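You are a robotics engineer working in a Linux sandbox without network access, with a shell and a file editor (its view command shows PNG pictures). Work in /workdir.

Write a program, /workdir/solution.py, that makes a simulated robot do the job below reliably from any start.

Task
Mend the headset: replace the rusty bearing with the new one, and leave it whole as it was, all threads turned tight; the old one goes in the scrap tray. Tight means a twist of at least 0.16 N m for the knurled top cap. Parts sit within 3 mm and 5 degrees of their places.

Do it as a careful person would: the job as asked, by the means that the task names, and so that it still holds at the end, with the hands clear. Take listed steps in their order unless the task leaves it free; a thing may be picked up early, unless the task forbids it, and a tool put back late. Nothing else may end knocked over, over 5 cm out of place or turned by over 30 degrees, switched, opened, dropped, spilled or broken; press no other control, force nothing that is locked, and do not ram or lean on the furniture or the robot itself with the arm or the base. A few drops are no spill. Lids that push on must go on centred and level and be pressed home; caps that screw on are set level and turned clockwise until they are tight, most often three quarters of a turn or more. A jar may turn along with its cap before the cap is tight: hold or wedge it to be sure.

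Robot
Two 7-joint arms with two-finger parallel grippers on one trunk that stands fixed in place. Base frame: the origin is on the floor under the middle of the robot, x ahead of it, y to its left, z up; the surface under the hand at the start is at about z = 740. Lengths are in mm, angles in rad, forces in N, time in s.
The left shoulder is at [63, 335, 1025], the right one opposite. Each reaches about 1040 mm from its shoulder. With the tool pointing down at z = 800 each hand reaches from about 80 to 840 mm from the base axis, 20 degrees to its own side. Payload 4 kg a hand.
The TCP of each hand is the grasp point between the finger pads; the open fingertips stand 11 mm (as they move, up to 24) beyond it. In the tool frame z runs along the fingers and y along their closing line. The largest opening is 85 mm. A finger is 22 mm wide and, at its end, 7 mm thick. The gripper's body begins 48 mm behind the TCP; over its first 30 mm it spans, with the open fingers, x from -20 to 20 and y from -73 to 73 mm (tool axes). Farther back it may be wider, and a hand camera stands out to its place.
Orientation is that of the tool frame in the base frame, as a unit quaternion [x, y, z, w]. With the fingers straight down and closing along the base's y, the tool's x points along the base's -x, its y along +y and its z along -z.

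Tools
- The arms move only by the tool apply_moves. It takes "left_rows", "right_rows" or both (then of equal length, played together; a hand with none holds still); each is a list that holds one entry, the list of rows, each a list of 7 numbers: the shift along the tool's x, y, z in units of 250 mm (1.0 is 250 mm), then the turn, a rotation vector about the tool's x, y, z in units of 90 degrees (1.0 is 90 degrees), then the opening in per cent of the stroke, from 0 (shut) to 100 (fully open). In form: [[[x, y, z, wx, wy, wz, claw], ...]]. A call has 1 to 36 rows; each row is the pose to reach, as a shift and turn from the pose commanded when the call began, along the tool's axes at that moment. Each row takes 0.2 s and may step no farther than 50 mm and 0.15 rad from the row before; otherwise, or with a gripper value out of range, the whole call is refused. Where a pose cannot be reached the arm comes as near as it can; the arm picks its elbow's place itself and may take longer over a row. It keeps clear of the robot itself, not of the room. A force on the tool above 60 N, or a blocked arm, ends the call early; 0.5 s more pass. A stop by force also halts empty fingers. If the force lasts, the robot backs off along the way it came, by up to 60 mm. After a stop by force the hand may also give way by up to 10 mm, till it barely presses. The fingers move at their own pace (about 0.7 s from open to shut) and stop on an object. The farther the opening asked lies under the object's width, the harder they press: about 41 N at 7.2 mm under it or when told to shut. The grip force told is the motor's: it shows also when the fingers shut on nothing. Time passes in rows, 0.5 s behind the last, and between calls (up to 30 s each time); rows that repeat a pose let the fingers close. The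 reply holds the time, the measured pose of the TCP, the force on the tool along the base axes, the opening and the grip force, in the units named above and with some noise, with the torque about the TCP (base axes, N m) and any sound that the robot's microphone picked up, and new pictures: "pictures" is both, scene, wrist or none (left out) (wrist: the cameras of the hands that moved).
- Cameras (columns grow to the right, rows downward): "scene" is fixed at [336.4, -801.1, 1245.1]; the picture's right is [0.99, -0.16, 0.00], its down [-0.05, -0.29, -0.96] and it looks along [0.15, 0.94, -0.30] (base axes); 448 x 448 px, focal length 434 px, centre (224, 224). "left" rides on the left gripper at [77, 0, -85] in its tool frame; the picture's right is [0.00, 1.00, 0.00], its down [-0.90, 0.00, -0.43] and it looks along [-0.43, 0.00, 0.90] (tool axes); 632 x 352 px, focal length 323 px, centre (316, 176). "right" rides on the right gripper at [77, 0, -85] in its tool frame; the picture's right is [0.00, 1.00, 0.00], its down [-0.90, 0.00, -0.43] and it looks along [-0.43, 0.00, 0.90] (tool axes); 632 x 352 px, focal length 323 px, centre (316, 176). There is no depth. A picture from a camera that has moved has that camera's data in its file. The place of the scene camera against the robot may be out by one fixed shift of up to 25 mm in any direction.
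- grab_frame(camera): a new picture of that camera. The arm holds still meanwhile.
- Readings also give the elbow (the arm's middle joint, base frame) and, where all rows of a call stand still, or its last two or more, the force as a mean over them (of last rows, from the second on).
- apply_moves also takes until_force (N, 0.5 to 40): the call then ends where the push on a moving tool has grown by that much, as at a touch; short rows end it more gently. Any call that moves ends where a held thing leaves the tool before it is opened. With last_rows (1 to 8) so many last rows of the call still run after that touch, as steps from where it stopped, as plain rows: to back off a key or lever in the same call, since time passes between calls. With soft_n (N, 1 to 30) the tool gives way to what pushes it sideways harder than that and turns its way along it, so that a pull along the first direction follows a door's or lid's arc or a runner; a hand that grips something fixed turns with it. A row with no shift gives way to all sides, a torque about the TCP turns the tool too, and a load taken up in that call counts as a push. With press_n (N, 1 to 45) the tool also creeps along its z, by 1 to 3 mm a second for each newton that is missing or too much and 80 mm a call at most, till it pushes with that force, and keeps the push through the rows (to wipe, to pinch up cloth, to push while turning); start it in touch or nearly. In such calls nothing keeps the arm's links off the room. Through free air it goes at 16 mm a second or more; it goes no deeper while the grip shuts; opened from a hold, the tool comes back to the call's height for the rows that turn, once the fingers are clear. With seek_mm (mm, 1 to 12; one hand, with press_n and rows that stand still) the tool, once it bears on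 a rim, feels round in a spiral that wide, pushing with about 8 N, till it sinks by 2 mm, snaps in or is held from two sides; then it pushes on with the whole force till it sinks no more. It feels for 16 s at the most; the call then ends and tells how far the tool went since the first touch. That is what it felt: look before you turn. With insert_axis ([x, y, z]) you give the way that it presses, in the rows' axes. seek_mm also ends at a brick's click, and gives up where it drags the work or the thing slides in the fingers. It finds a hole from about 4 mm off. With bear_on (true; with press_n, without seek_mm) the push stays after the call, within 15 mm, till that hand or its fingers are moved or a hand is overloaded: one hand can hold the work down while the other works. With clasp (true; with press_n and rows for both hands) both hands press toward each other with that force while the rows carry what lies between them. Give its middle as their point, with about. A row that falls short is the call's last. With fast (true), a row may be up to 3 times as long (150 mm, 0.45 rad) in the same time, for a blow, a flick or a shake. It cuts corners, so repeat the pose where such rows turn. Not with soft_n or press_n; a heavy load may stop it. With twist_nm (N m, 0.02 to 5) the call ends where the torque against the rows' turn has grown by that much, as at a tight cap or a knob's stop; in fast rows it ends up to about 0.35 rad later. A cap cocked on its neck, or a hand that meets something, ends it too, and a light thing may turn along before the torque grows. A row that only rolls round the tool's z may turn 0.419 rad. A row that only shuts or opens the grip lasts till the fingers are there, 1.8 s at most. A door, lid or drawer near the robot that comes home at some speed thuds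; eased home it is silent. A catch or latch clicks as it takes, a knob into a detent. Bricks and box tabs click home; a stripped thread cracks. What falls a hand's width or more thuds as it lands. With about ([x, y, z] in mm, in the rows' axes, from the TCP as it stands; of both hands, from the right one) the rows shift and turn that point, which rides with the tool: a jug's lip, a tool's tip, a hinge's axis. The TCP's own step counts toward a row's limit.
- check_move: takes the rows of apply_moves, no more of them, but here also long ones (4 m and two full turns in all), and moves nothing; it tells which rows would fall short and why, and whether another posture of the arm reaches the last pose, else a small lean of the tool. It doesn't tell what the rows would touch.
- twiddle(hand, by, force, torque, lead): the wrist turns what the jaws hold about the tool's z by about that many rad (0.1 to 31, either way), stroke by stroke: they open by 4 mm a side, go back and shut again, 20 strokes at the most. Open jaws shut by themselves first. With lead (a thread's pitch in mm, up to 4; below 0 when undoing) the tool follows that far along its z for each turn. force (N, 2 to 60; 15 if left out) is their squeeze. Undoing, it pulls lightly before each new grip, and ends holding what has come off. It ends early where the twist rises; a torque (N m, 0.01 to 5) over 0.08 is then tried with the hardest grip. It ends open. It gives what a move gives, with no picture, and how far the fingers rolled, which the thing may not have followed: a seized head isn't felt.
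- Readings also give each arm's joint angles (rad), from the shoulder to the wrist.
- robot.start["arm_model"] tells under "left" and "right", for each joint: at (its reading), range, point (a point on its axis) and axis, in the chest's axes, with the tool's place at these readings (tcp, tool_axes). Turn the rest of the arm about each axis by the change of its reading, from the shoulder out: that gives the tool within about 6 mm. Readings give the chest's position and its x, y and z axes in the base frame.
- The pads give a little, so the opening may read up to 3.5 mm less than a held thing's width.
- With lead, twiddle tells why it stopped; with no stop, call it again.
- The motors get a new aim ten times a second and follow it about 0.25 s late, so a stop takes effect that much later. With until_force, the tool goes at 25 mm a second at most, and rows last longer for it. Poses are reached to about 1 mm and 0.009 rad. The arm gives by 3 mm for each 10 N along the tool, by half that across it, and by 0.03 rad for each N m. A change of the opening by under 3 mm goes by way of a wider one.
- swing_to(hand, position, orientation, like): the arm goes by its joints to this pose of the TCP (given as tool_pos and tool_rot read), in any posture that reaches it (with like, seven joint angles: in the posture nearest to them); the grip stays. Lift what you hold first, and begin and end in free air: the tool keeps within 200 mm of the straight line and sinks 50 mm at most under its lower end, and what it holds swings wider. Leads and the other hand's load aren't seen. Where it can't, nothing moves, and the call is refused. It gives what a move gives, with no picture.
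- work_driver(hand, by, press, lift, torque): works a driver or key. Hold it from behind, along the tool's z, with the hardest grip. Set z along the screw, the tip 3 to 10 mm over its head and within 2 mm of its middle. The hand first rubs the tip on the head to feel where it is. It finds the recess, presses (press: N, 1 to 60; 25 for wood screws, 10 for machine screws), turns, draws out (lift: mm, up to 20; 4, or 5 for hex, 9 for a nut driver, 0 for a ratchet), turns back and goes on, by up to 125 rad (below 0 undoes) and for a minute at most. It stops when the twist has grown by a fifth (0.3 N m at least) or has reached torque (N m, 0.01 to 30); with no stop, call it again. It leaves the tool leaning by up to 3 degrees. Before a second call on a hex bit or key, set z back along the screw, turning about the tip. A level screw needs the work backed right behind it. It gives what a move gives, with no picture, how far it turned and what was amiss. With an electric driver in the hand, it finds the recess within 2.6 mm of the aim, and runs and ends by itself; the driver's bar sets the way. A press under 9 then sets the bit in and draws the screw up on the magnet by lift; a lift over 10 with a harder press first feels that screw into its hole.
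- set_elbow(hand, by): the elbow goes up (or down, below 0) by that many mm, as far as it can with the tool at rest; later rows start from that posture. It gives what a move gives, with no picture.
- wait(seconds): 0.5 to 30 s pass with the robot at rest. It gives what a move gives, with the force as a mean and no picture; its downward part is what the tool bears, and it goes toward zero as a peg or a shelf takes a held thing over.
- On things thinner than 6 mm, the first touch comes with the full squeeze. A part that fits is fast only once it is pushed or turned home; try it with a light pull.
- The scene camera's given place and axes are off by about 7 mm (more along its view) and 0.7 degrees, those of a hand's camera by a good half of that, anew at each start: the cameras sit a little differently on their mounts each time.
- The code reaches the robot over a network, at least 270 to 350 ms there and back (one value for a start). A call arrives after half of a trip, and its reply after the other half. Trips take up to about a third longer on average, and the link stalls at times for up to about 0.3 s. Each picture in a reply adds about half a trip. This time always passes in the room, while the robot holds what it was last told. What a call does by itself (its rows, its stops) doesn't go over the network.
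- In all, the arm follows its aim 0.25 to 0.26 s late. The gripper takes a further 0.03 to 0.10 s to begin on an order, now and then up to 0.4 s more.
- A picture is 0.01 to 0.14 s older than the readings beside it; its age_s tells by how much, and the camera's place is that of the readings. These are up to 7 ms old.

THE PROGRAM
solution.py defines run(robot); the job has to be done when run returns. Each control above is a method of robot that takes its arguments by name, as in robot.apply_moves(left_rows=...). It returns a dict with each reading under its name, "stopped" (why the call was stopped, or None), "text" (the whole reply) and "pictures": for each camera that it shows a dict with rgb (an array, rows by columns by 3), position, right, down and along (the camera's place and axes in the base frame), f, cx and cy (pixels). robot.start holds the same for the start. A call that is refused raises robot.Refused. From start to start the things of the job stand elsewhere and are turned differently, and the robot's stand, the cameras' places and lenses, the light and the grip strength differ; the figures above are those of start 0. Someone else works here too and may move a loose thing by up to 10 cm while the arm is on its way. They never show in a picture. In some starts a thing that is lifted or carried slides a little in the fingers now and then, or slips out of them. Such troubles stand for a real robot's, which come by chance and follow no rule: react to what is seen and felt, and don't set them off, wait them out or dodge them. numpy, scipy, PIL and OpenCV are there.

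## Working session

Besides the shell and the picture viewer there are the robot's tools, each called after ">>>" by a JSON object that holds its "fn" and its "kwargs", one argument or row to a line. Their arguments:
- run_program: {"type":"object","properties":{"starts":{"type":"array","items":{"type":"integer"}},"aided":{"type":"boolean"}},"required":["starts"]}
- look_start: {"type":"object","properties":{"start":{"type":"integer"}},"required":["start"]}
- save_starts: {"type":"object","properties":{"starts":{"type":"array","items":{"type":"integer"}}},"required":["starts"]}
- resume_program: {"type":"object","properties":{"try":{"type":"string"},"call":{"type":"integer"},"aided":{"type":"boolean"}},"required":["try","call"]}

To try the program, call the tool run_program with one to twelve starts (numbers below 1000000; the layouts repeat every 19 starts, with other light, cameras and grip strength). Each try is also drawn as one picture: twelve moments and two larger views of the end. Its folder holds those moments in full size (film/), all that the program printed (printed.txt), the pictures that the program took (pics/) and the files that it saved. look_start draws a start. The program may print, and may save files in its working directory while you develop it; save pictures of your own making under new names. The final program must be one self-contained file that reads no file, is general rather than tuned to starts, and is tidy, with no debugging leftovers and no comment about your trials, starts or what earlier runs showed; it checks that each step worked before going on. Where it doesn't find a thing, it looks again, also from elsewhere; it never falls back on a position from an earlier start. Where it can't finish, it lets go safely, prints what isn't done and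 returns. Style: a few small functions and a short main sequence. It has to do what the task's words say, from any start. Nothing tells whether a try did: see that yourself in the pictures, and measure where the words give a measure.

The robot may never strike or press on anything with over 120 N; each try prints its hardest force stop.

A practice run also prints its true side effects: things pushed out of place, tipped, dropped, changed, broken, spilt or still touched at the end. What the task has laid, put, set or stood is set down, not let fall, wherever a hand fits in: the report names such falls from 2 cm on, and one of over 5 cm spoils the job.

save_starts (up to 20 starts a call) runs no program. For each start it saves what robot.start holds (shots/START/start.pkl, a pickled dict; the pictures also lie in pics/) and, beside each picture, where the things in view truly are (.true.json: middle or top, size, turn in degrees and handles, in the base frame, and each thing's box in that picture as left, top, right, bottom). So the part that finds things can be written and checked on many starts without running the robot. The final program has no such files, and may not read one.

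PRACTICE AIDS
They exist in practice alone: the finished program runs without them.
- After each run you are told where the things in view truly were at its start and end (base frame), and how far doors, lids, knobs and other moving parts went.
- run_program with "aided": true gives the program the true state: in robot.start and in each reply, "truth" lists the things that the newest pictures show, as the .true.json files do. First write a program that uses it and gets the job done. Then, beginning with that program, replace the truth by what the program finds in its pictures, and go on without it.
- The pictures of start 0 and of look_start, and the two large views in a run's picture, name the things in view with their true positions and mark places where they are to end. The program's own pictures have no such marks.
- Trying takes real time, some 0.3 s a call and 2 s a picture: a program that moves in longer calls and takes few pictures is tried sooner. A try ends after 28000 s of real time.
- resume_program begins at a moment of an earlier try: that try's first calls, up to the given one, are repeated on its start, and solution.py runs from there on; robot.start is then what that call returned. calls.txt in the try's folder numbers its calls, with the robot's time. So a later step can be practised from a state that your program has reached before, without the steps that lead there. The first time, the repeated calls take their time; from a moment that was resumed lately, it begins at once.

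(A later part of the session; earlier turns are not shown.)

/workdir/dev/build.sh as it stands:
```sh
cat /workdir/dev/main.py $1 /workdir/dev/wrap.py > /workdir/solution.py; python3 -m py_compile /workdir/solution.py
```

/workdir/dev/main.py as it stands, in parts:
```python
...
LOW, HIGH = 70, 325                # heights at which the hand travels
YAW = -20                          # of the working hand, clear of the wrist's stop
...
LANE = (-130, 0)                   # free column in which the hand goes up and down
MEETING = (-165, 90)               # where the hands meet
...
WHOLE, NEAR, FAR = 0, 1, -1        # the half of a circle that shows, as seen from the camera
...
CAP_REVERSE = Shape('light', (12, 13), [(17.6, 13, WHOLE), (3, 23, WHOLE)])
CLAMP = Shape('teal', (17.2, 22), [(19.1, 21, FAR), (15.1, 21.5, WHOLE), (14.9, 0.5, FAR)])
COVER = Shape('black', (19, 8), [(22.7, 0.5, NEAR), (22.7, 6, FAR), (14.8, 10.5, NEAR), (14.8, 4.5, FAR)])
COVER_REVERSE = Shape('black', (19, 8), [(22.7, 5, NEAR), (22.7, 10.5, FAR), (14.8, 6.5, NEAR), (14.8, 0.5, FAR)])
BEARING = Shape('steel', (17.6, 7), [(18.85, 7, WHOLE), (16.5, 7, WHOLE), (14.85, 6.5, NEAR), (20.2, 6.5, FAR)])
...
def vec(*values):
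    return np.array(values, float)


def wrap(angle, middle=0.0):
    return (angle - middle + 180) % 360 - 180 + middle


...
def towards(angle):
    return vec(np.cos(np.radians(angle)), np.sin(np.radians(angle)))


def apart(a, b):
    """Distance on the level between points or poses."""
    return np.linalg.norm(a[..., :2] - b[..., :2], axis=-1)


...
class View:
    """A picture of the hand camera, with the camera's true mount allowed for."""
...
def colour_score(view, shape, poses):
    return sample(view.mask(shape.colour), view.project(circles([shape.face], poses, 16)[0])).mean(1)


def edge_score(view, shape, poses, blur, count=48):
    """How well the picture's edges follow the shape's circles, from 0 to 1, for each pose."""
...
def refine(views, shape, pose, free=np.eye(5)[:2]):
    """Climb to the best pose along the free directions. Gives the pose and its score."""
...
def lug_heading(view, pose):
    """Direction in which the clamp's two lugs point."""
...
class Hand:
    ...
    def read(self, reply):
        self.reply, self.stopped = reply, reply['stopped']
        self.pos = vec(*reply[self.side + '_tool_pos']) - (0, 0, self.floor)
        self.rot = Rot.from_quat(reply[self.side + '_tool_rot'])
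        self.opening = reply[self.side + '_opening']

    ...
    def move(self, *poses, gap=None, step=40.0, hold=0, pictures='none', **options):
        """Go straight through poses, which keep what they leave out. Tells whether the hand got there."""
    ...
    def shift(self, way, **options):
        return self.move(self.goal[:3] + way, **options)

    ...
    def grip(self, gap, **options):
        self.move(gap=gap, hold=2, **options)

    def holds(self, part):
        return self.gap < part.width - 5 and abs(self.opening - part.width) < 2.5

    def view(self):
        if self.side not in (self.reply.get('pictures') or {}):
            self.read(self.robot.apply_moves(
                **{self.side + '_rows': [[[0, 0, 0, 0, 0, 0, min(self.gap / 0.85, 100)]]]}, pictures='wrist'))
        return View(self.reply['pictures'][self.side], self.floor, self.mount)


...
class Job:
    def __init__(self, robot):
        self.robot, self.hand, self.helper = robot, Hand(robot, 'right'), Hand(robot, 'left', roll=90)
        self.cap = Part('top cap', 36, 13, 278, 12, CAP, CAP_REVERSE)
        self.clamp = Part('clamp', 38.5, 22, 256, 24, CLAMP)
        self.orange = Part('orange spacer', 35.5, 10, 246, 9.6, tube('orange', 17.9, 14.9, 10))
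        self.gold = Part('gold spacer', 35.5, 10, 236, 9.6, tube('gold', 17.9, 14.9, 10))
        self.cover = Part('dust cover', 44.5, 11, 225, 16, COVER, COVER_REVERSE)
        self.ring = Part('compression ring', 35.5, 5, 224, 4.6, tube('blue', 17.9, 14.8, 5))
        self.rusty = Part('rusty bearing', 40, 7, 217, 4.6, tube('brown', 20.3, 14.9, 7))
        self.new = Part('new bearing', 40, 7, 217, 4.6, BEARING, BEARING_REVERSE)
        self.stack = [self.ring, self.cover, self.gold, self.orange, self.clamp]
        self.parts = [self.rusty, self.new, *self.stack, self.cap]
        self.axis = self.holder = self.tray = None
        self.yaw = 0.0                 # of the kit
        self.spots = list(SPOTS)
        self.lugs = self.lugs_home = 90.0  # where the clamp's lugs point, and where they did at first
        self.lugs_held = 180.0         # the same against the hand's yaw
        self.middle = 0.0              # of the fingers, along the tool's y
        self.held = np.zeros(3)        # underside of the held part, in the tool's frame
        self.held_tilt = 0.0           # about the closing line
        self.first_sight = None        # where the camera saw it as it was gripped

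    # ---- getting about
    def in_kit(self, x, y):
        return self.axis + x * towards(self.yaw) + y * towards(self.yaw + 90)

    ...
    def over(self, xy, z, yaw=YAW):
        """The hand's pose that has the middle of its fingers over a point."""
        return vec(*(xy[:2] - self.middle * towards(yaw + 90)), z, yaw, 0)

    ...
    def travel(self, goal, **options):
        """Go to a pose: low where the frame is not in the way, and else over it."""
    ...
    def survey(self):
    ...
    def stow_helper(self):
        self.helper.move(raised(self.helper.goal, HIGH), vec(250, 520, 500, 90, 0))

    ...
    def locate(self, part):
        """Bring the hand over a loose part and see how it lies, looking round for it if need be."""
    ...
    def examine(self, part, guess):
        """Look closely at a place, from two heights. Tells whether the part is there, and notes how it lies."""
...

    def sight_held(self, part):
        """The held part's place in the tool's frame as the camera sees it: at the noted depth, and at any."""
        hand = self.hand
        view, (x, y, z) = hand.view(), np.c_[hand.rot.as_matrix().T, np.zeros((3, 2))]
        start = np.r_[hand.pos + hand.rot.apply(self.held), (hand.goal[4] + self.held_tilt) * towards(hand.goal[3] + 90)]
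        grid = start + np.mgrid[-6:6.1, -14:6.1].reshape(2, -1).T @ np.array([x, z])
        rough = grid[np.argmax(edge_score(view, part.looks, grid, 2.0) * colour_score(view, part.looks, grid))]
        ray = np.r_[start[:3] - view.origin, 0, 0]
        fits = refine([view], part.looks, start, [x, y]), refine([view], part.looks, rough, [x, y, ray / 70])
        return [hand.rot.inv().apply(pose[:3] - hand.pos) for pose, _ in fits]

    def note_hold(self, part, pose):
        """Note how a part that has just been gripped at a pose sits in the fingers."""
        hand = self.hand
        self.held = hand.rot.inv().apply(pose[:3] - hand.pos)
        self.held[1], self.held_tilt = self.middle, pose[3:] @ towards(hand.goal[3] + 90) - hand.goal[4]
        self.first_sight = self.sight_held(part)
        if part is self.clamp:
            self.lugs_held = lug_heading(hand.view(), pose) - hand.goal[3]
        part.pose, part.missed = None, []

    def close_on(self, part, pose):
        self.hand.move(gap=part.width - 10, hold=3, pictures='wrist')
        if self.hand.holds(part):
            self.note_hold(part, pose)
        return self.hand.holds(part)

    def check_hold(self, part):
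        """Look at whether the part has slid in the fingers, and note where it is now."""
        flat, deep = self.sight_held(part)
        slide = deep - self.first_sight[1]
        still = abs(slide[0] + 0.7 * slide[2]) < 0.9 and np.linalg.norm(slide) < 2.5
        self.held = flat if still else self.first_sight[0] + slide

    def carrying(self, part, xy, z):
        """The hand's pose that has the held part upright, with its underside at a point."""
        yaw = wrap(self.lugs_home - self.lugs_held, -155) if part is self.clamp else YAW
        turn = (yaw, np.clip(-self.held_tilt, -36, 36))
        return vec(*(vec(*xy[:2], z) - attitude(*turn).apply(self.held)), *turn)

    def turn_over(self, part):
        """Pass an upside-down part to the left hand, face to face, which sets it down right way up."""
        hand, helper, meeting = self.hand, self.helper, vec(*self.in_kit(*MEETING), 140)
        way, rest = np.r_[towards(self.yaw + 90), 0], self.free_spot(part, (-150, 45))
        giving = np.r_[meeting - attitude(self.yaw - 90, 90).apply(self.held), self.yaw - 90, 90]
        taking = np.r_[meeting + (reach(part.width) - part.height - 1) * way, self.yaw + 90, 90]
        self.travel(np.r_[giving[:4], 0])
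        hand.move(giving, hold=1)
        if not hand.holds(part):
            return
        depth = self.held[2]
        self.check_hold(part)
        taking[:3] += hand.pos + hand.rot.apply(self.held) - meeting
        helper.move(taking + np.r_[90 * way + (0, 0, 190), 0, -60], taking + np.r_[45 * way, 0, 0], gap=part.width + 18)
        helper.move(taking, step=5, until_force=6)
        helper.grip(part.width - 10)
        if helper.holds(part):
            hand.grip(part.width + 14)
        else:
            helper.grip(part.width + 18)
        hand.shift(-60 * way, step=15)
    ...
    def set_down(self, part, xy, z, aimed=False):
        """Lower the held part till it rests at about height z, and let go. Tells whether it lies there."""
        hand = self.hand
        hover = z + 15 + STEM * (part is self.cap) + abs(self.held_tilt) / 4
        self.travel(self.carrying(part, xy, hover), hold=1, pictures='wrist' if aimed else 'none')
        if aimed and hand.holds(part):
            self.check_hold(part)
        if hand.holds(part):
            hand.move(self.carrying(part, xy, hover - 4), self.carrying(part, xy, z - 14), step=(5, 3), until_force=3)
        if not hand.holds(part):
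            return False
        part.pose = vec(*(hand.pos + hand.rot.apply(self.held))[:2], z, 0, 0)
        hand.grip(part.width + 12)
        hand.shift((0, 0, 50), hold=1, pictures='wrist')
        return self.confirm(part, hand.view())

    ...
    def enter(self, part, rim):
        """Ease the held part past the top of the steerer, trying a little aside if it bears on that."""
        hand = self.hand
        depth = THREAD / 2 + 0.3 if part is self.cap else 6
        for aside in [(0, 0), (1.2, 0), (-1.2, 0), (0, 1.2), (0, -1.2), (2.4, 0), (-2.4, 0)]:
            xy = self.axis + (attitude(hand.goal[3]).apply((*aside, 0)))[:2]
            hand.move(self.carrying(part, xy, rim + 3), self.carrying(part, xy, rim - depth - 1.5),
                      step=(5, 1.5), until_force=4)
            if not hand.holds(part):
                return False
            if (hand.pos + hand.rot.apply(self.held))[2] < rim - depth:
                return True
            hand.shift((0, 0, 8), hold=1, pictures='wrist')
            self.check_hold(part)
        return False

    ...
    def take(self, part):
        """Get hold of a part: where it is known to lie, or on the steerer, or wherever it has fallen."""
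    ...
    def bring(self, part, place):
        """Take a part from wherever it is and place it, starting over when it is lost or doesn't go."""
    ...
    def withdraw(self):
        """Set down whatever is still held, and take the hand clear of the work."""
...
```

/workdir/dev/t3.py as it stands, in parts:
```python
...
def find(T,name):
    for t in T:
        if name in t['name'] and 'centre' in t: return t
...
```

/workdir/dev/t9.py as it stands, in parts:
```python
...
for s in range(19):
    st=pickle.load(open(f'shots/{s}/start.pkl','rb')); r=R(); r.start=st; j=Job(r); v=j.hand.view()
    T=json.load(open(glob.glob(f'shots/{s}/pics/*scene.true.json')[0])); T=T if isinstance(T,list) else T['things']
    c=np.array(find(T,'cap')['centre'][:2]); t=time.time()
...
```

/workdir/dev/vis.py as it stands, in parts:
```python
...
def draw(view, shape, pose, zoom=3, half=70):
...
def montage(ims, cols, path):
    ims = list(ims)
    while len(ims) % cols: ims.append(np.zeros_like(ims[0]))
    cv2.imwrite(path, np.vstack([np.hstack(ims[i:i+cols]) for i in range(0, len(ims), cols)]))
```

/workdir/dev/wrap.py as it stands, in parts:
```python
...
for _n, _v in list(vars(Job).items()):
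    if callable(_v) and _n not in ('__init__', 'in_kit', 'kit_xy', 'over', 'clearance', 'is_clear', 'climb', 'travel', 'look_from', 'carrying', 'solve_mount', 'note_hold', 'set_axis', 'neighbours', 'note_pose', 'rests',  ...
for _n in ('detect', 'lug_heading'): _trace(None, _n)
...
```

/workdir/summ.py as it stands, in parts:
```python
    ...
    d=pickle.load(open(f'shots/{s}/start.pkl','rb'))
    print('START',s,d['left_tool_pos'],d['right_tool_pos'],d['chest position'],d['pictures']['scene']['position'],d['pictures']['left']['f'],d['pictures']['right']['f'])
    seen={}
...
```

View /workdir/view/a.png

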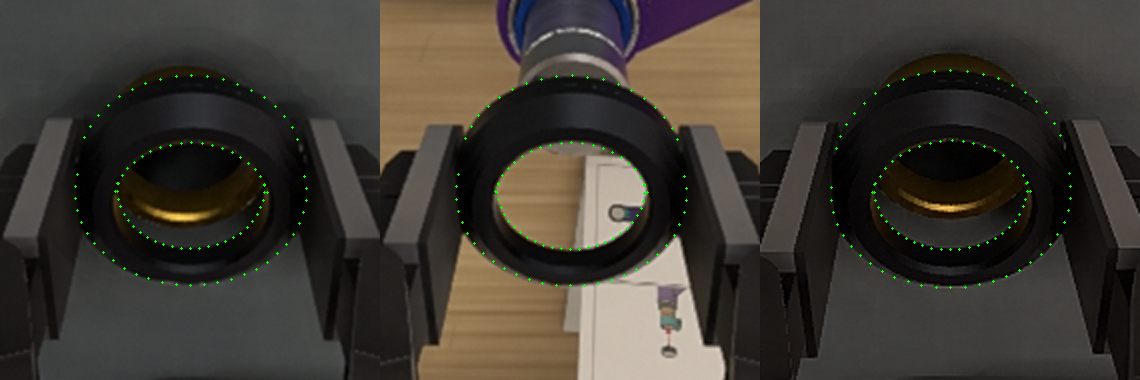

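```bash
cd /workdir && python3 - <<'EOF'
p='dev/main.py'; s=open(p).read()
def rep(a,b):
    global s
    assert s.count(a)==1,(s.count(a),a)
    s=s.replace(a,b)
rep("[(19.1, 21, FAR), (15.1, 21.5, WHOLE), (14.9, 0.5, FAR)]","[(18.95, 21.5, FAR), (14.65, 20.25, WHOLE), (14, 1.75, FAR)]")
rep("[(22.7, 0.5, NEAR), (22.7, 6, FAR), (14.8, 10.5, NEAR), (14.8, 4.5, FAR)]","[(22.8, 0, NEAR), (22.5, 6.8, FAR), (14.7, 10, NEAR), (14.4, 5.2, FAR)]")
rep("[(22.7, 5, NEAR), (22.7, 10.5, FAR), (14.8, 6.5, NEAR), (14.8, 0.5, FAR)]","[(22.5, 4.2, NEAR), (22.8, 11, FAR), (14.4, 5.8, NEAR), (14.7, 1, FAR)]")
rep("        self.first_sight = None        # where the camera saw it as it was gripped\n","")
a=s.index("    def sight_held(self"); b=s.index("    def carrying(self")
s=s[:a]+'''    def note_hold(self, part, pose):
        """Note how a part that has just been gripped at a pose sits in the fingers."""
        hand = self.hand
        self.held = hand.rot.inv().apply(pose[:3] - hand.pos)
        self.held[1], self.held_tilt = self.middle, pose[3:] @ towards(hand.goal[3] + 90) - hand.goal[4]
        if part is self.clamp:
            self.lugs_held = self.lugs - hand.goal[3]
        part.pose, part.missed = None, []

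    def close_on(self, part, pose):
        self.hand.grip(part.width - 10)
        if self.hand.holds(part):
            self.note_hold(part, pose)
        return self.hand.holds(part)

    def held_at(self):
        return self.hand.pos + self.hand.rot.apply(self.held)

    def check_hold(self, part):
        """See where the part sits in the fingers: at the noted depth, unless it has plainly slid."""
        hand = self.hand
        view, (x, y, z) = hand.view(), np.c_[hand.rot.as_matrix().T, np.zeros((3, 2))]
        noted = np.r_[self.held_at(), (hand.goal[4] + self.held_tilt) * towards(hand.goal[3] + 90)]
        grid = noted + np.mgrid[-6:6.1, -14:6.1].reshape(2, -1).T @ np.array([x, z])
        rough = grid[np.argmax(edge_score(view, part.looks, grid, 2.0) * colour_score(view, part.looks, grid))]
        pose, _ = refine([view], part.looks, rough, [x, y, np.r_[noted[:3] - view.origin, 0, 0] / 70])
        if abs((pose - noted) @ z) < 1.7:
            pose, _ = refine([view], part.looks, noted + (pose - noted) @ (x + 0.7 * z) * x, [x, y])
        self.held = hand.rot.inv().apply(pose[:3] - hand.pos)
        if part is self.clamp:
            self.lugs_held = lug_heading(view, pose) - hand.goal[3]

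'''+s[b:]
rep("        depth = self.held[2]\n","")
rep("taking[:3] += hand.pos + hand.rot.apply(self.held) - meeting","taking[:3] += self.held_at() - meeting")
rep("vec(*(hand.pos + hand.rot.apply(self.held))[:2], z, 0, 0)","vec(*self.held_at()[:2], z, 0, 0)")
rep("if (hand.pos + hand.rot.apply(self.held))[2] < rim - depth:","if self.held_at()[2] < rim - depth:")
open(p,'w').write(s)
p='dev/wrap.py'; s=open(p).read()
rep("'close_on', ","'close_on', 'held_at', ")
open(p,'w').write(s)
EOF
cat > dev/pa.py <<'EOF'


def drop(job, part, x, y, z, yaw=YAW, lean=0):
    while not job.take(part): pass
    job.travel(np.r_[job.in_kit(x, y), z, yaw, 0]); job.hand.move(np.r_[job.hand.goal[:4], lean])
    job.hand.grip(part.width + 20); job.hand.move(hold=5)
    job.hand.move(np.r_[job.hand.goal[:4], 0])
    job.locate(part)

def run(robot):
    job = Job(robot); job.survey(); new = job.new
    job.take(new); job.turn_over(new)
    job.examine(new, new.pose)
    new.flipped = True
    job.bring(new, job.park)
    drop(job, new, -130, 0, 325)
    job.bring(new, job.park)
    drop(job, new, -60, -20, 325)
    job.bring(new, job.park)
    job.withdraw()
EOF
sh dev/build.sh dev/pa.py
```

```text
(no output)
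```

>>> {"fn": "run_program", "kwargs": {
  "starts": [4],
  "aided": true
}}

```text
start 4: the program ran to its end; ended at 230 s after 95 calls; force stops 0; side effects: none; picture: runs/016_start4/film.png
truly, at the start (base frame, mm): new bearing middle [416.0, -170.0, 765.0], turned -90.0 degrees; black dust cover middle [601.0, -40.0, 982.0], turned -90.0 degrees; gold steerer spacer middle [601.0, -40.0, 993.0], turned -90.0 degrees; orange steerer spacer middle [601.0, -40.0, 1003.0], turned -90.0 degrees; teal collar clamp middle [601.0, -33.0, 1019.0], turned -90.0 degrees; knurled top cap middle [601.0, -40.0, 1031.0], turned -90.0 degrees; rusty bearing middle [601.0, -40.0, 972.0], turned -90.0 degrees; scrap tray top [431.0, 300.0, 756.0], turned 90.0 degrees; purple scooter frame middle [601.0, 263.0, 890.0], turned -90.0 degrees
truly, at the end (base frame, mm): new bearing middle [452.0, 8.0, 755.0], turned 155.0 degrees; black dust cover middle [601.0, -40.0, 982.0], turned -90.0 degrees; gold steerer spacer middle [601.0, -40.0, 993.0], turned -90.0 degrees; orange steerer spacer middle [601.0, -40.0, 1003.0], turned -90.0 degrees; teal collar clamp middle [601.0, -34.0, 1019.0], turned -90.0 degrees; knurled top cap middle [601.0, -40.0, 1031.0], turned -90.0 degrees; rusty bearing middle [601.0, -40.0, 972.0], turned -90.0 degrees; scrap tray top [431.0, 300.0, 756.0], turned 90.0 degrees; purple scooter frame middle [601.0, 263.0, 890.0], turned -90.0 degrees; headset kit board middle [516.0, 130.0, 800.0], turned -90.0 degrees; scrap tray middle [431.0, 300.0, 764.0], turned -90.0 degrees; grease pot middle [676.0, -405.0, 762.0], turned -100.0 degrees
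Traceback (most recent call last):
  File "solution.py", line 1000, in run
    try: _run(spy)
         ~~~~^^^^^
  File "solution.py", line 928, in run
    job.bring(new, job.park)
    ~~~~~~~~~^^^^^^^^^^^^^^^
  File "solution.py", line 980, in g
    try: r = f(*a, **k)
             ~^^^^^^^^^
  File "solution.py", line 861, in bring
    raise Stuck(f'the {part.name} could not be put in its place')
<run_path>.Stuck: the new bearing could not be put in its place

t 229.7 retries: examine(new bearing)=True turn_over(new bearing)=None examine(new bearing)=True pick_up(new bearing)@163 pick_up(new bearing)@167 pick_up(new bearing)@171 pick_up(new bearing)@175 pick_up(new bearing)@180 pick_up(new bearing)@185 pick_up(new bearing)@190 pick_up(new bearing)@194 pick_up(new bearing)@198 pick_up(new bearing)@202 pick_up(new bearing)@206 pick_up(new bearing)@210 pick_up(new bearing)@214 pick_up(new bearing)@220 pick_up(new bearing)@225 pick_up(new bearing)@230
```

```bash
cd /workdir; sed -n '/> locate(new/,$p' runs/016_start4/trace.txt | cut -c1-200 | head -125
```

```text
 > locate(new bearing)
  #16 t43.8    [393.3, -36.8, 210.3] [-19.9, -0.0] F 0.6  op 85.3   PIC10
  > guess(new bearing,view,())
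   < detect((view),steel,(0,0,0),where) = ([418.4, -174.7, 0.0, 0.0, 0.0],0.49)
   < detect((view),steel,(0,0,0),where) = ([418.6, -175.1, -0.0, 0.0, 0.0],0.53)
  < guess = [418.6, -175.1, -0.0, 0.0, 0.0]
  > examine(new bearing,[418.6, -175.1, -0.0, 0.0, 0.0])
   > grasp_for(new bearing)
   < grasp_for = [418.6, -175.1, 22.4, -20.0, 0.0]
   #17 t50.5    [417.8, -174.9, 142.1] [-20.3, 0.2] F 0.7  op 60.3   PIC11
   #18 t52.2    [418.1, -174.7, 77.9] [-20.3, 0.1] F 0.4  op 60.3   PIC12
  < examine = True
    pose [414.7, -169.8, 10.0, 0.0, 0.0] flipped False TRUE [416.0, -170.0] z10..17 yaw -90.0 tilt 0
 > sight_cap()
  #19 t84.2    [591.2, -34.7, 323.5] [-20.3, 0.2] F 0.7  op 60.3   PIC13
  #20 t87.5    [590.9, -36.7, 324.6] [-90.2, 0.1] F 0.8  op 60.3   PIC14
  < detect((view),light,(278,0,0),<lambda>) = ([599.6, -39.3, 278.0, 0.0, 0.0],0.63)
  < detect((view),light,(278,0,0),<lambda>) = ([600.3, -39.7, 278.0, 0.0, 0.0],0.67)
  < lug_heading(view,[600.0, -39.5, 256.0, 0.0, 0.0]) = 88.79
 mount [-3.9, 6.4, 6.5, -0.2, 0.3, 0.2] floor 751.8850063468445 axis [600.0, -39.5] yaw -0.11 lugs 88.79
> pick_up(new bearing)
 > locate(new bearing)
  > grasp_for(new bearing)
  < grasp_for = [414.7, -169.8, 27.4, -20.0, 0.0]
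  #21 t93.1    [414.5, -171.9, 78.9] [-19.9, -0.0] F 1.5  op 54.1   PIC15
  > confirm(new bearing,view)
   < detect((view),steel,[10.0, 0.0, 0.0],<lambda>) = ([411.8, -169.2, 10.0, 0.0, 0.0],0.58)
  < confirm = True
    pose [411.8, -169.2, 10.0, 0.0, 0.0] flipped False TRUE [416.0, -170.0] z10..17 yaw -90.0 tilt 0
 > grasp_for(new bearing)
 < grasp_for = [411.8, -169.2, 27.4, -20.0, 0.0]
 #22 t94.5    [412.8, -171.6, 46.8] [-19.9, -0.0] F 1.2  op 54.1   
 #23 t96.2   until_f=8 [411.3, -168.7, 26.8] [-19.9, 0.1] F 1.0  op 54.1   
 #24 t97.5    [411.1, -168.6, 27.7] [-19.9, -0.3] F 0.6  op 54.1   
 #25 t99.0    [411.9, -169.1, 27.8] [-19.9, -0.3] F 3.1  op 40.2   
< pick_up = True
> turn_over(new bearing)
 #26 t102.5    [434.5, 34.0, 138.9] [-90.2, 0.2] F 0.5  op 40.2   
 #27 t106.0    [434.9, 32.5, 139.9] [-90.3, 90.2] F 0.7  op 40.2   
 > check_hold(new bearing)
  #28 t107.1    [434.7, 32.7, 139.8] [-90.3, 90.2] F 0.5  op 40.2   PIC16
   held [-3.8, -1.3, 17.9] tilt 0.00
 #29 t111.9 L   [434.4, 108.5, 137.3] [-206.7, 90.7] F 1.2  op 58.2   
 #30 t114.6 L  until_f=6 [434.2, 66.3, 134.3] [-56.3, -89.8] F 1.3  op 58.2   
 #31 t116.0 L   [433.4, 66.6, 134.9] [-36.7, -89.5] F 2.2 Tz 0.09 op 40.4   
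 #32 t117.5    [435.1, 33.0, 139.6] [-90.3, 90.1] F 0.8  op 54.0   
 #33 t119.1    [435.4, -28.0, 140.3] [-89.9, 89.7] F 1.0  op 54.3   
 #34 t123.2    [449.1, -238.9, 219.7] [-19.8, -0.0] F 1.4  op 54.0   
 #35 t127.1 L   [448.4, 9.7, 169.3] [-0.1, -0.2] F 0.3  op 40.4   
 #36 t128.8 L   [450.7, 10.0, 92.8] [-0.1, 0.3] F 1.2  op 40.4   
 #37 t132.4 L  until_f=3 [451.4, 10.8, 63.4] [-0.0, -0.2] F 0.8  op 40.4   
 #38 t133.8 L   [451.4, 10.2, 63.2] [0.4, -0.2] F 1.1  op 54.4   
 #39 t136.1 L   [450.6, 12.0, 279.3] [0.0, 0.2] F 1.3  op 54.4   
> examine(new bearing,[450.1, 5.8, 0.0, 0.0, 0.0])
 > grasp_for(new bearing)
 < grasp_for = [450.1, 5.8, 22.4, -20.0, 0.0]
 #40 t138.1    [450.9, -85.5, 172.6] [-20.0, 0.0] F 0.6  op 59.8   PIC17
 #41 t139.4    [451.1, -85.9, 172.8] [-20.0, 0.0] F 0.8  op 59.8   PIC18
< examine = True
  pose [451.3, 8.4, -0.8, -3.0, -1.5] flipped False TRUE [452.0, 8.0] z0..7 yaw 155.0 tilt 180
> bring(new bearing,park)
 > pick_up(new bearing)
  > locate(new bearing)
   > grasp_for(new bearing)
   < grasp_for = [451.2, 8.6, 21.7, -20.0, 0.0]
   #42 t160.1    [451.0, -85.9, 172.7] [-20.0, 0.0] F 1.2  op 54.4   PIC19
   > confirm(new bearing,view)
    < detect((view),steel,[-0.8, -3.0, -1.5],<lambda>) = ([451.8, 9.6, -0.8, -3.0, -1.5],0.45)
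   < confirm = True
     pose [451.8, 9.6, -0.8, -3.0, -1.5] flipped True TRUE [452.0, 8.0] z0..7 yaw 155.0 tilt 180
  > grasp_for(new bearing)
  < grasp_for = [451.8, 9.8, 21.7, -20.0, 0.0]
  #43 t161.5    [451.0, -85.9, 172.7] [-20.0, 0.0] F 0.4  op 54.4   
  #44 t163.4    [450.4, -86.2, 173.0] [-20.0, 0.0] F 1.2  op 53.8   
 < pick_up = False
 > pick_up(new bearing)
  > locate(new bearing)
   > grasp_for(new bearing)
   < grasp_for = [451.8, 9.8, 21.7, -65.0, 0.0]
   #45 t164.5    [450.4, -86.2, 172.9] [-20.0, 0.0] F 0.4  op 53.8   PIC20
   > confirm(new bearing,view)
    < detect((view),steel,[-0.8, -3.0, -1.5],<lambda>) = ([452.0, 9.4, -0.8, -3.0, -1.5],0.47)
   < confirm = True
     pose [452.0, 9.4, -0.8, -3.0, -1.5] flipped True TRUE [452.0, 8.0] z0..7 yaw 155.0 tilt 180
  > grasp_for(new bearing)
  < grasp_for = [451.9, 9.6, 21.7, -65.0, 0.0]
  #46 t165.9    [450.4, -86.2, 172.9] [-20.0, 0.0] F 0.9  op 53.8   
  #47 t167.3    [450.4, -86.2, 172.9] [-20.0, 0.0] F 0.4  op 53.8   
 < pick_up = False
 > pick_up(new bearing)
  > locate(new bearing)
   > grasp_for(new bearing)
   < grasp_for = [451.9, 9.6, 21.7, -110.0, 0.0]
   #48 t168.4    [450.4, -86.1, 172.9] [-20.0, 0.0] F 0.3  op 53.8   PIC21
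   > confirm(new bearing,view)
    < detect((view),steel,[-0.8, -3.0, -1.5],<lambda>) = ([451.8, 8.5, -0.8, -3.0, -1.5],0.46)
   < confirm = True
     pose [451.8, 8.5, -0.8, -3.0, -1.5] flipped True TRUE [452.0, 8.0] z0..7 yaw 155.0 tilt 180
  > grasp_for(new bearing)
  < grasp_for = [451.8, 8.6, 21.7, -110.0, 0.0]
  #49 t169.8    [450.4, -86.2, 172.9] [-20.0, 0.0] F 1.2  op 53.8   
  #50 t171.3    [450.4, -86.0, 172.9] [-20.0, -0.2] F 0.5  op 53.8   
 < pick_up = False
 > pick_up(new bearing)
  > locate(new bearing)
   > grasp_for(new bearing)
   < grasp_for = [451.8, 8.6, 21.7, -155.0, 0.0]
   #51 t172.4    [450.4, -86.0, 172.9] [-20.0, -0.2] F 0.8  op 53.8   PIC22
   > confirm(new bearing,view)
    < detect((view),steel,[-0.8, -3.0, -1.5],<lambda>) = ([452.2, 8.6, -0.8, -3.0, -1.5],0.47)
   < confirm = True
     pose [452.2, 8.6, -0.8, -3.0, -1.5] flipped True TRUE [452.0, 8.0] z0..7 yaw 155.0 tilt 180
  > grasp_for(new bearing)
  < grasp_for = [452.1, 8.8, 21.7, -155.0, 0.0]
  #52 t173.8    [450.4, -86.0, 172.9] [-20.0, -0.2] F 0.6  op 53.8   
  #53 t175.3    [450.4, -86.2, 173.0] [-20.0, 0.0] F 0.7  op 53.8   
 < pick_up = False
 > pick_up(new bearing)
  > locate(new bearing)
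   > grasp_for(new bearing)
   < grasp_for = [452.1, 8.8, 21.7, -200.0, 0.0]
   #54 t176.4    [451.7, -85.2, 173.0] [-20.0, 0.0] F 0.4  op 53.8   
   #55 t177.4    [451.7, -85.3, 173.0] [-20.0, 0.0] F 0.6  op 53.8   PIC23
   > confirm(new bearing,view)
    < detect((view),steel,[-0.8, -3.0, -1.5],<lambda>) = ([452.0, 9.6, -0.8, -3.0, -1.5],0.48)
```

View /workdir/runs/016_start4/film.png

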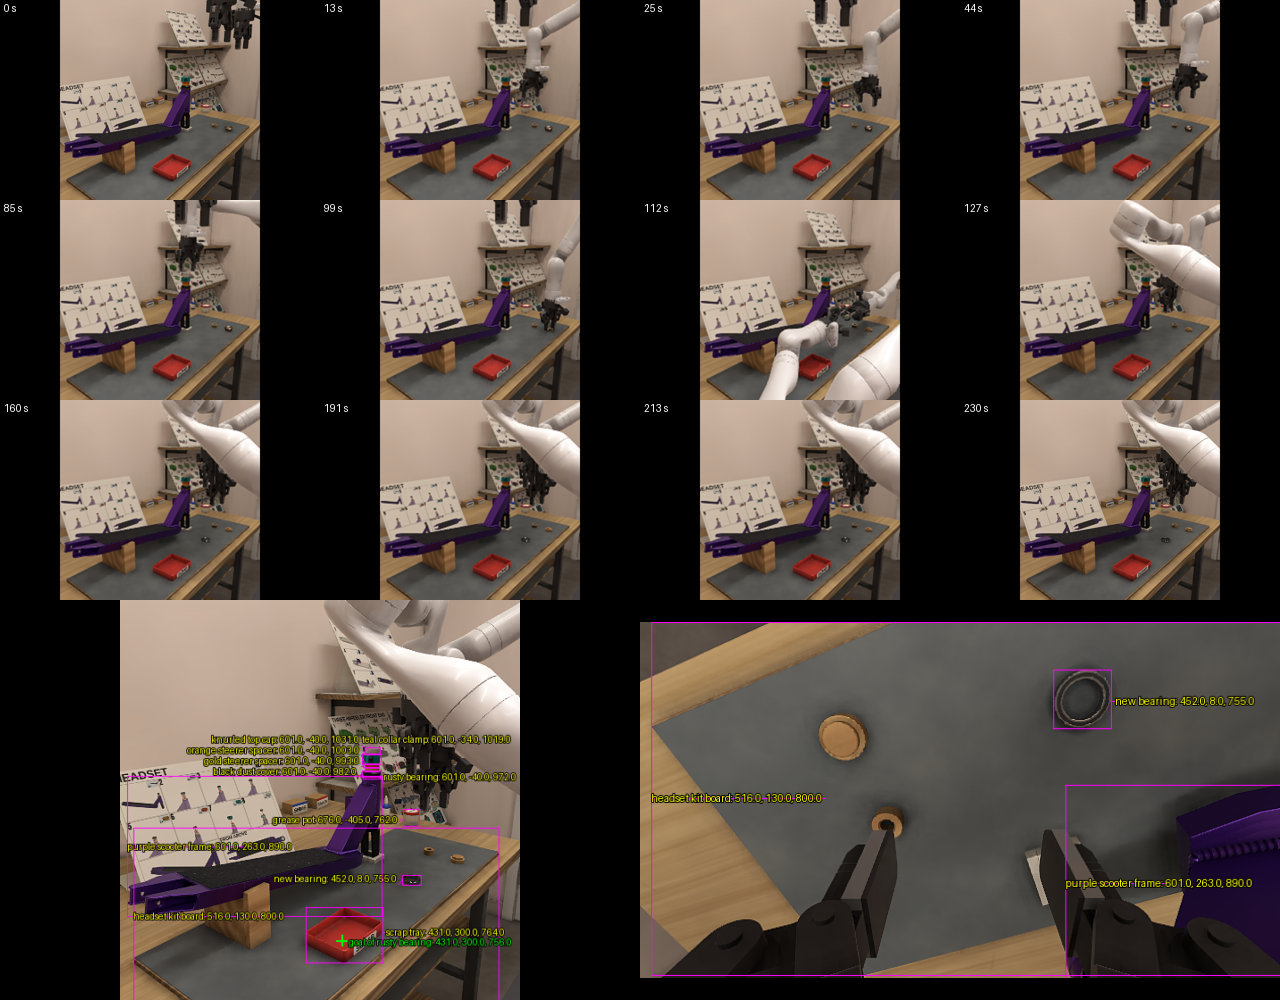

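```bash
cd /workdir && sed -n '28,42p' runs/016_start4/calls.txt | cut -c1-260; cat > dev/lg.py <<'EOF'
import sys,pickle,time; sys.path.insert(0,'/workdir/dev')
from main import *
from t3 import find
import vis
np.set_printoptions(precision=1,suppress=True,linewidth=190)
def load(name):
    M,L=pickle.load(open(f'/workdir/runs/{name}/log.pkl','rb'))
    for e in L: e['M']=M
    return L
def vw(e): return View(e['pic'],e['M']['floor'],e['M']['mount'])
class R: start=pickle.load(open('/workdir/shots/0/start.pkl','rb'))
J=Job(R)
EOF
cat > /tmp/a.py <<'EOF'
from lg import *
L=load('016_start4'); ims=[]
for i,p in [(15,vec(414.7,-169.8,10,0,0)),(15,vec(411.8,-169.2,10,0,0)),(12,vec(414.7,-169.8,10,0,0))]:
    v=vw(L[i]); q,s=refine([v],BEARING,p); print(q,s); ims.append(vis.draw(v,BEARING.edges,q,4,55))
vis.montage(ims,3,'view/a.png')
EOF
PYTHONPATH=dev python3 /tmp/a.py
```

```text
28 107.1 s apply_moves
29 111.9 s apply_moves
30 114.6 s apply_moves
31 116.0 s apply_moves
32 117.5 s apply_moves
33 119.1 s apply_moves
34 123.2 s apply_moves
35 127.1 s apply_moves
36 128.8 s apply_moves
37 132.4 s apply_moves
38 133.8 s apply_moves
39 136.1 s apply_moves
40 138.1 s apply_moves
41 139.4 s apply_moves
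42 160.1 s apply_movesTraceback (most recent call last):
  File "/tmp/a.py", line 1, in <module>
    from lg import *
  File "/workdir/dev/lg.py", line 2, in <module>
    from main import *
  File "/workdir/dev/main.py", line 10, in <module>
    import cv2
ModuleNotFoundError: No module named 'cv2'
```

View /workdir/view/a.png

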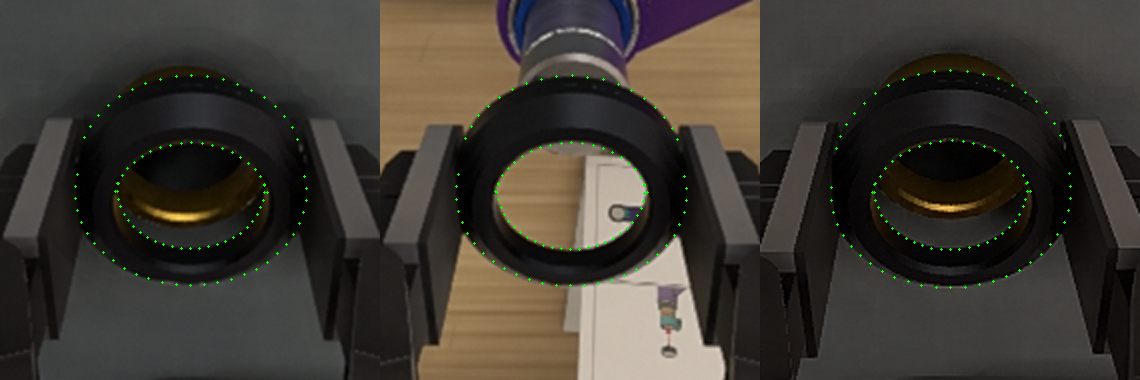

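```bash
cd /workdir && cp /tmp/a.py dev/a.py && python3 dev/a.py
```

```text
[ 414.6 -169.6   10.     0.     0. ] 0.6687549580624216
[ 411.7 -169.2   10.     0.     0. ] 0.5826781678429425
[ 414.8 -170.    10.     0.     0. ] 0.6556476562564544
```

View /workdir/view/a.png

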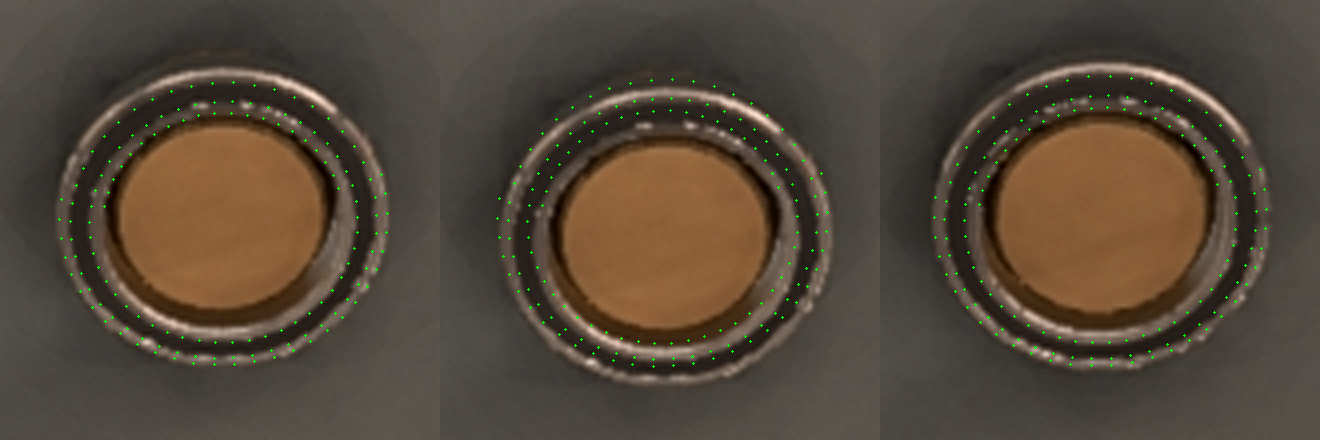

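```bash
cd /workdir && cat > dev/pb.py <<'EOF'


def run(robot):
    job = Job(robot); hand, helper = job.hand, job.helper
    def show(h, tag, ok):
        r = h.reply
        print(tag, ok, np.round(h.pos), np.round(r[h.side + '_joint angles'], 2).tolist(), np.round(r[h.side + '_elbow']).tolist())
    print([(np.round(j['range'], 2).tolist()) for j in robot.start['arm_model']['left']['joints']] if 'joints' in robot.start['arm_model']['left'] else robot.start['arm_model']['left'])
    job.axis = vec(601, -40); job.stow_helper(); show(helper, 'L home', 1)
    m = vec(*job.in_kit(*MEETING), 140)
    show(hand, 'R0', job.travel(np.r_[m - (0, 20, 0), -90, 0]))
    show(hand, 'R1', hand.move(np.r_[m - (0, 20, 0), -90, 90]))
    show(helper, 'L1', helper.move(np.r_[m + (0, 130, 190), 90, 30]))
    show(helper, 'L2', helper.move(np.r_[m + (0, 60, 0), 90, 90]))
    show(hand, 'R2', hand.shift((0, -60, 0)))
    show(hand, 'R3', hand.move(job.over(job.in_kit(-150, -200), 220)))
    rest = job.in_kit(-150, 45)
    show(helper, 'L3', helper.move(vec(*helper.goal[:2], 170), vec(*rest, 170, 90, 0)))
    print(robot.check_move(left_rows=[[[0, 0, 130 / 250, 0, 0, 0, 50]]])['text'][-500:])
    show(helper, 'L4', helper.move(vec(*rest, 45)))
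    print(helper.reply['text'][-300:])
    job.stow_helper(); show(helper, 'L home', 1)
EOF
sh dev/build.sh dev/pb.py
```

```text
(no output)
```

>>> {"fn": "run_program", "kwargs": {
  "starts": [4],
  "aided": true
}}

```text
start 4: the program ran to its end; ended at 31 s after 11 calls; force stops 0; side effects: none; picture: runs/017_start4/film.png
truly, at the start (base frame, mm): new bearing middle [416.0, -170.0, 765.0], turned -90.0 degrees; black dust cover middle [601.0, -40.0, 982.0], turned -90.0 degrees; gold steerer spacer middle [601.0, -40.0, 993.0], turned -90.0 degrees; orange steerer spacer middle [601.0, -40.0, 1003.0], turned -90.0 degrees; teal collar clamp middle [601.0, -33.0, 1019.0], turned -90.0 degrees; knurled top cap middle [601.0, -40.0, 1031.0], turned -90.0 degrees; rusty bearing middle [601.0, -40.0, 972.0], turned -90.0 degrees; scrap tray top [431.0, 300.0, 756.0], turned 90.0 degrees; purple scooter frame middle [601.0, 263.0, 890.0], turned -90.0 degrees
truly, at the end (base frame, mm): new bearing middle [416.0, -170.0, 765.0], turned -90.0 degrees; black dust cover middle [601.0, -40.0, 982.0], turned -90.0 degrees; gold steerer spacer middle [601.0, -40.0, 993.0], turned -90.0 degrees; orange steerer spacer middle [601.0, -40.0, 1003.0], turned -90.0 degrees; teal collar clamp middle [601.0, -33.0, 1019.0], turned -90.0 degrees; knurled top cap middle [601.0, -40.0, 1031.0], turned -90.0 degrees; rusty bearing middle [601.0, -40.0, 972.0], turned -90.0 degrees; scrap tray top [431.0, 300.0, 756.0], turned 90.0 degrees; purple scooter frame middle [601.0, 263.0, 890.0], turned -90.0 degrees; headset kit board middle [516.0, 130.0, 800.0], turned -90.0 degrees; grease pot middle [676.0, -405.0, 762.0], turned -100.0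 degrees; scrap tray middle [431.0, 300.0, 764.0], turned -90.0 degrees; threadlock dropper middle [776.0, -410.0, 779.0], turned 90.0 degrees
{'at': [0.50615, 0.0377, -0.02304, 1.30132, 0.00087, 1.80258, 2.61293], 'range': [[-3.05433, 3.05433], [-2.19911, 2.19911], [-3.05433, 3.05433], [0.03491, 2.53073], [-3.05433, 3.05433], [-2.04204, 2.04204], [-3.05433, 3.05433]], 'point': [[60.0, 330.0, -128.4], [62.6, 334.7, 0.0], [72.6, 336.4, 210.2], [76.4, 327.1, 420.5], [248.3, 219.2, 468.3], [337.2, 167.1, 492.6], [337.1, 166.9, 325.2]], 'axis': [[0.0, 0.0, -1.0], [0.4847, 0.8747, 0.0], [0.033, -0.0183, 0.9993], [0.5047, 0.8633, -0.0009], [0.8403, -0.491, 0.2296], [0.5045, 0.8634, 0.0], [-0.0001, 0.0, -1.0]], 'slides': [False, False, False, False, False, False, False], 'tcp': [337.1, 166.9, 183.1], 'tool_axes': [[-1.0, 0.0001, 0.0001], [0.0001, 1.0, 0.0], [-0.0001, 0.0, -1.0]]}
L home 1 [264. 465. 492.] [1.11, -0.45, 0.9, 1.35, 0.39, 2.05, 3.06] [-13.0, 492.0, 1402.0]
R0 True [436.  28. 140.] [0.88, 0.64, 0.19, 1.48, -0.13, 1.04, 0.92] [225.0, -137.0, 1362.0]
R1 True [436.  31. 140.] [-0.64, 1.77, -1.25, 1.99, -0.62, 0.26, 2.53] [386.0, -582.0, 946.0]
L1 True [439. 180. 330.] [2.11, -0.62, 1.52, 1.7, 0.18, 1.19, 2.59] [192.0, 530.0, 1372.0]
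L2 True [436. 111. 141.] [2.04, -1.99, 1.68, 2.02, 0.54, 0.66, 3.01] [244.0, 670.0, 859.0]
R2 True [437. -30. 141.] [-0.77, 1.66, -1.14, 2.0, -0.62, 0.43, 2.51] [355.0, -627.0, 989.0]
R3 True [ 451. -238.  220.] [-0.39, 0.43, -0.86, 1.74, 0.35, 1.14, 2.22] [213.0, -402.0, 1408.0]
L3 False [449.  10. 170.] [3.06, -0.99, 1.7, 1.58, 0.97, 1.38, 1.72] [409.0, 342.0, 1261.0]
left hand would fall short: row 1 (row 1: joint 1 at its end (1 is at the shoulder); short by 98.0 mm and 0.0 rad; another posture of the arm reaches the last pose)
L4 False [449.  10. 118.] [3.06, -1.17, 1.62, 1.66, 1.17, 1.41, 1.6] [444.0, 350.0, 1196.0]
ht_gripper_force: 0.1
right_joint angles: [-0.384, 0.428, -0.86, 1.735, 0.354, 1.141, 2.213]
right_elbow: [215.0, -397.9, 1411.1]
left joints allow a turn about the tool's z of: [1.396, -4.712]
chest position: [-0.0, 0.0, 1024.9]
chest axes: [[1.0, 0.0, -0.0001], [0.0, 1.0, 0.0], [0.0001, 0.0, 1.0]]
L home 1 [453.  11. 256.] [3.06, -0.89, 1.62, 1.41, 0.87, 1.54, 1.8] [384.0, 342.0, 1294.0]
t 31.0 retries:
```

```bash
cd /workdir && python3 - <<'EOF'
import json,glob,sys,pickle; sys.path.insert(0,'dev')
from t3 import find
for s in range(19):
    T=json.load(open(glob.glob(f'shots/{s}/pics/*scene.true.json')[0])); T=T if isinstance(T,list) else T['things']
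    st=pickle.load(open(f'shots/{s}/start.pkl','rb'))
    print(s,find(T,'cap')['centre'][:2],st['left_tool_pos'],end=' | ')
p='dev/main.py'; s=open(p).read()
s=s.replace("vec(250, 520, 500, 90, 0))","vec(400, 400, 450, 130, 0), vec(350, 620, 450, 160, 0))")
open(p,'w').write(s)
EOF
cat > dev/pb.py <<'EOF'


def run(robot):
    job = Job(robot); hand, helper = job.hand, job.helper
    def show(h, tag, ok):
        r = h.reply
        print(tag, int(ok), np.round(r[h.side + '_joint angles'], 1).tolist(), round(r[h.side + '_elbow'][2]), end=' | ')
    job.axis = vec(*[t for t in robot.start['truth'] if 'top cap' in t['name']][0]['centre'][:2]); job.stow_helper(); show(helper, 'Lhome', 1)
    m = vec(*job.in_kit(*MEETING), 140)
    for rep in range(2):
        hand.move(job.over(job.in_kit(*LANE), HIGH)); hand.move(job.over(job.in_kit(*LANE), 100))
        job.travel(np.r_[m - (0, 20, 0), -90, 0])
        show(hand, 'R1', hand.move(np.r_[m - (0, 20, 0), -90, 90]))
        show(helper, 'L2', helper.move(np.r_[m + (0, 130, 190), 90, 30], np.r_[m + (0, 60, 0), 90, 90]))
        hand.shift((0, -60, 0))
        show(hand, 'R3', hand.move(job.over(job.in_kit(-150, -200), 220)))
        rest = job.in_kit(-150, 45)
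        show(helper, 'L4', helper.move(vec(*helper.goal[:2], 170), vec(*rest, 170, 90, 0), vec(*rest, 40)))
        job.stow_helper(); show(helper, 'Lhome', apart(helper.pos, vec(350, 620)) < 5)
EOF
sh dev/build.sh dev/pb.py
```

```text
0 [601.0, -90.0] [353.3, 128.8, 1177.3] | 1 [551.0, -139.0] [355.7, 122.0, 1177.3] | 2 [551.0, -89.0] [360.2, 107.9, 1177.4] | 3 [651.0, -89.0] [352.8, 130.7, 1177.2] | 4 [601.0, -40.0] [337.0, 166.8, 1208.0] | 5 [651.0, -139.0] [353.0, 130.0, 1177.2] | 6 [501.0, -40.0] [396.6, 232.7, 1177.4] | 7 [651.0, -90.0] [342.5, 155.1, 1177.6] | 8 [501.0, -40.0] [343.0, 154.2, 1177.2] | 9 [501.0, -40.0] [330.0, 180.5, 1228.0] | 10 [501.0, 10.0] [299.3, 228.0, 1236.4] | 11 [501.0, -40.0] [335.4, 170.1, 1177.3] | 12 [651.0, -90.0] [345.5, 148.5, 1177.4] | 13 [601.0, -90.0] [352.4, 131.5, 1177.3] | 14 [601.0, -40.0] [397.7, 230.7, 1177.4] | 15 [551.0, -189.0] [458.9, 30.8, 1177.4] | 16 [501.0, 10.0] [371.6, 270.9, 1204.4] | 17 [651.0, -90.0] [364.0, 95.3, 1208.5] | 18 [601.0, -89.0] [360.6, 107.1, 1177.2] | 
```

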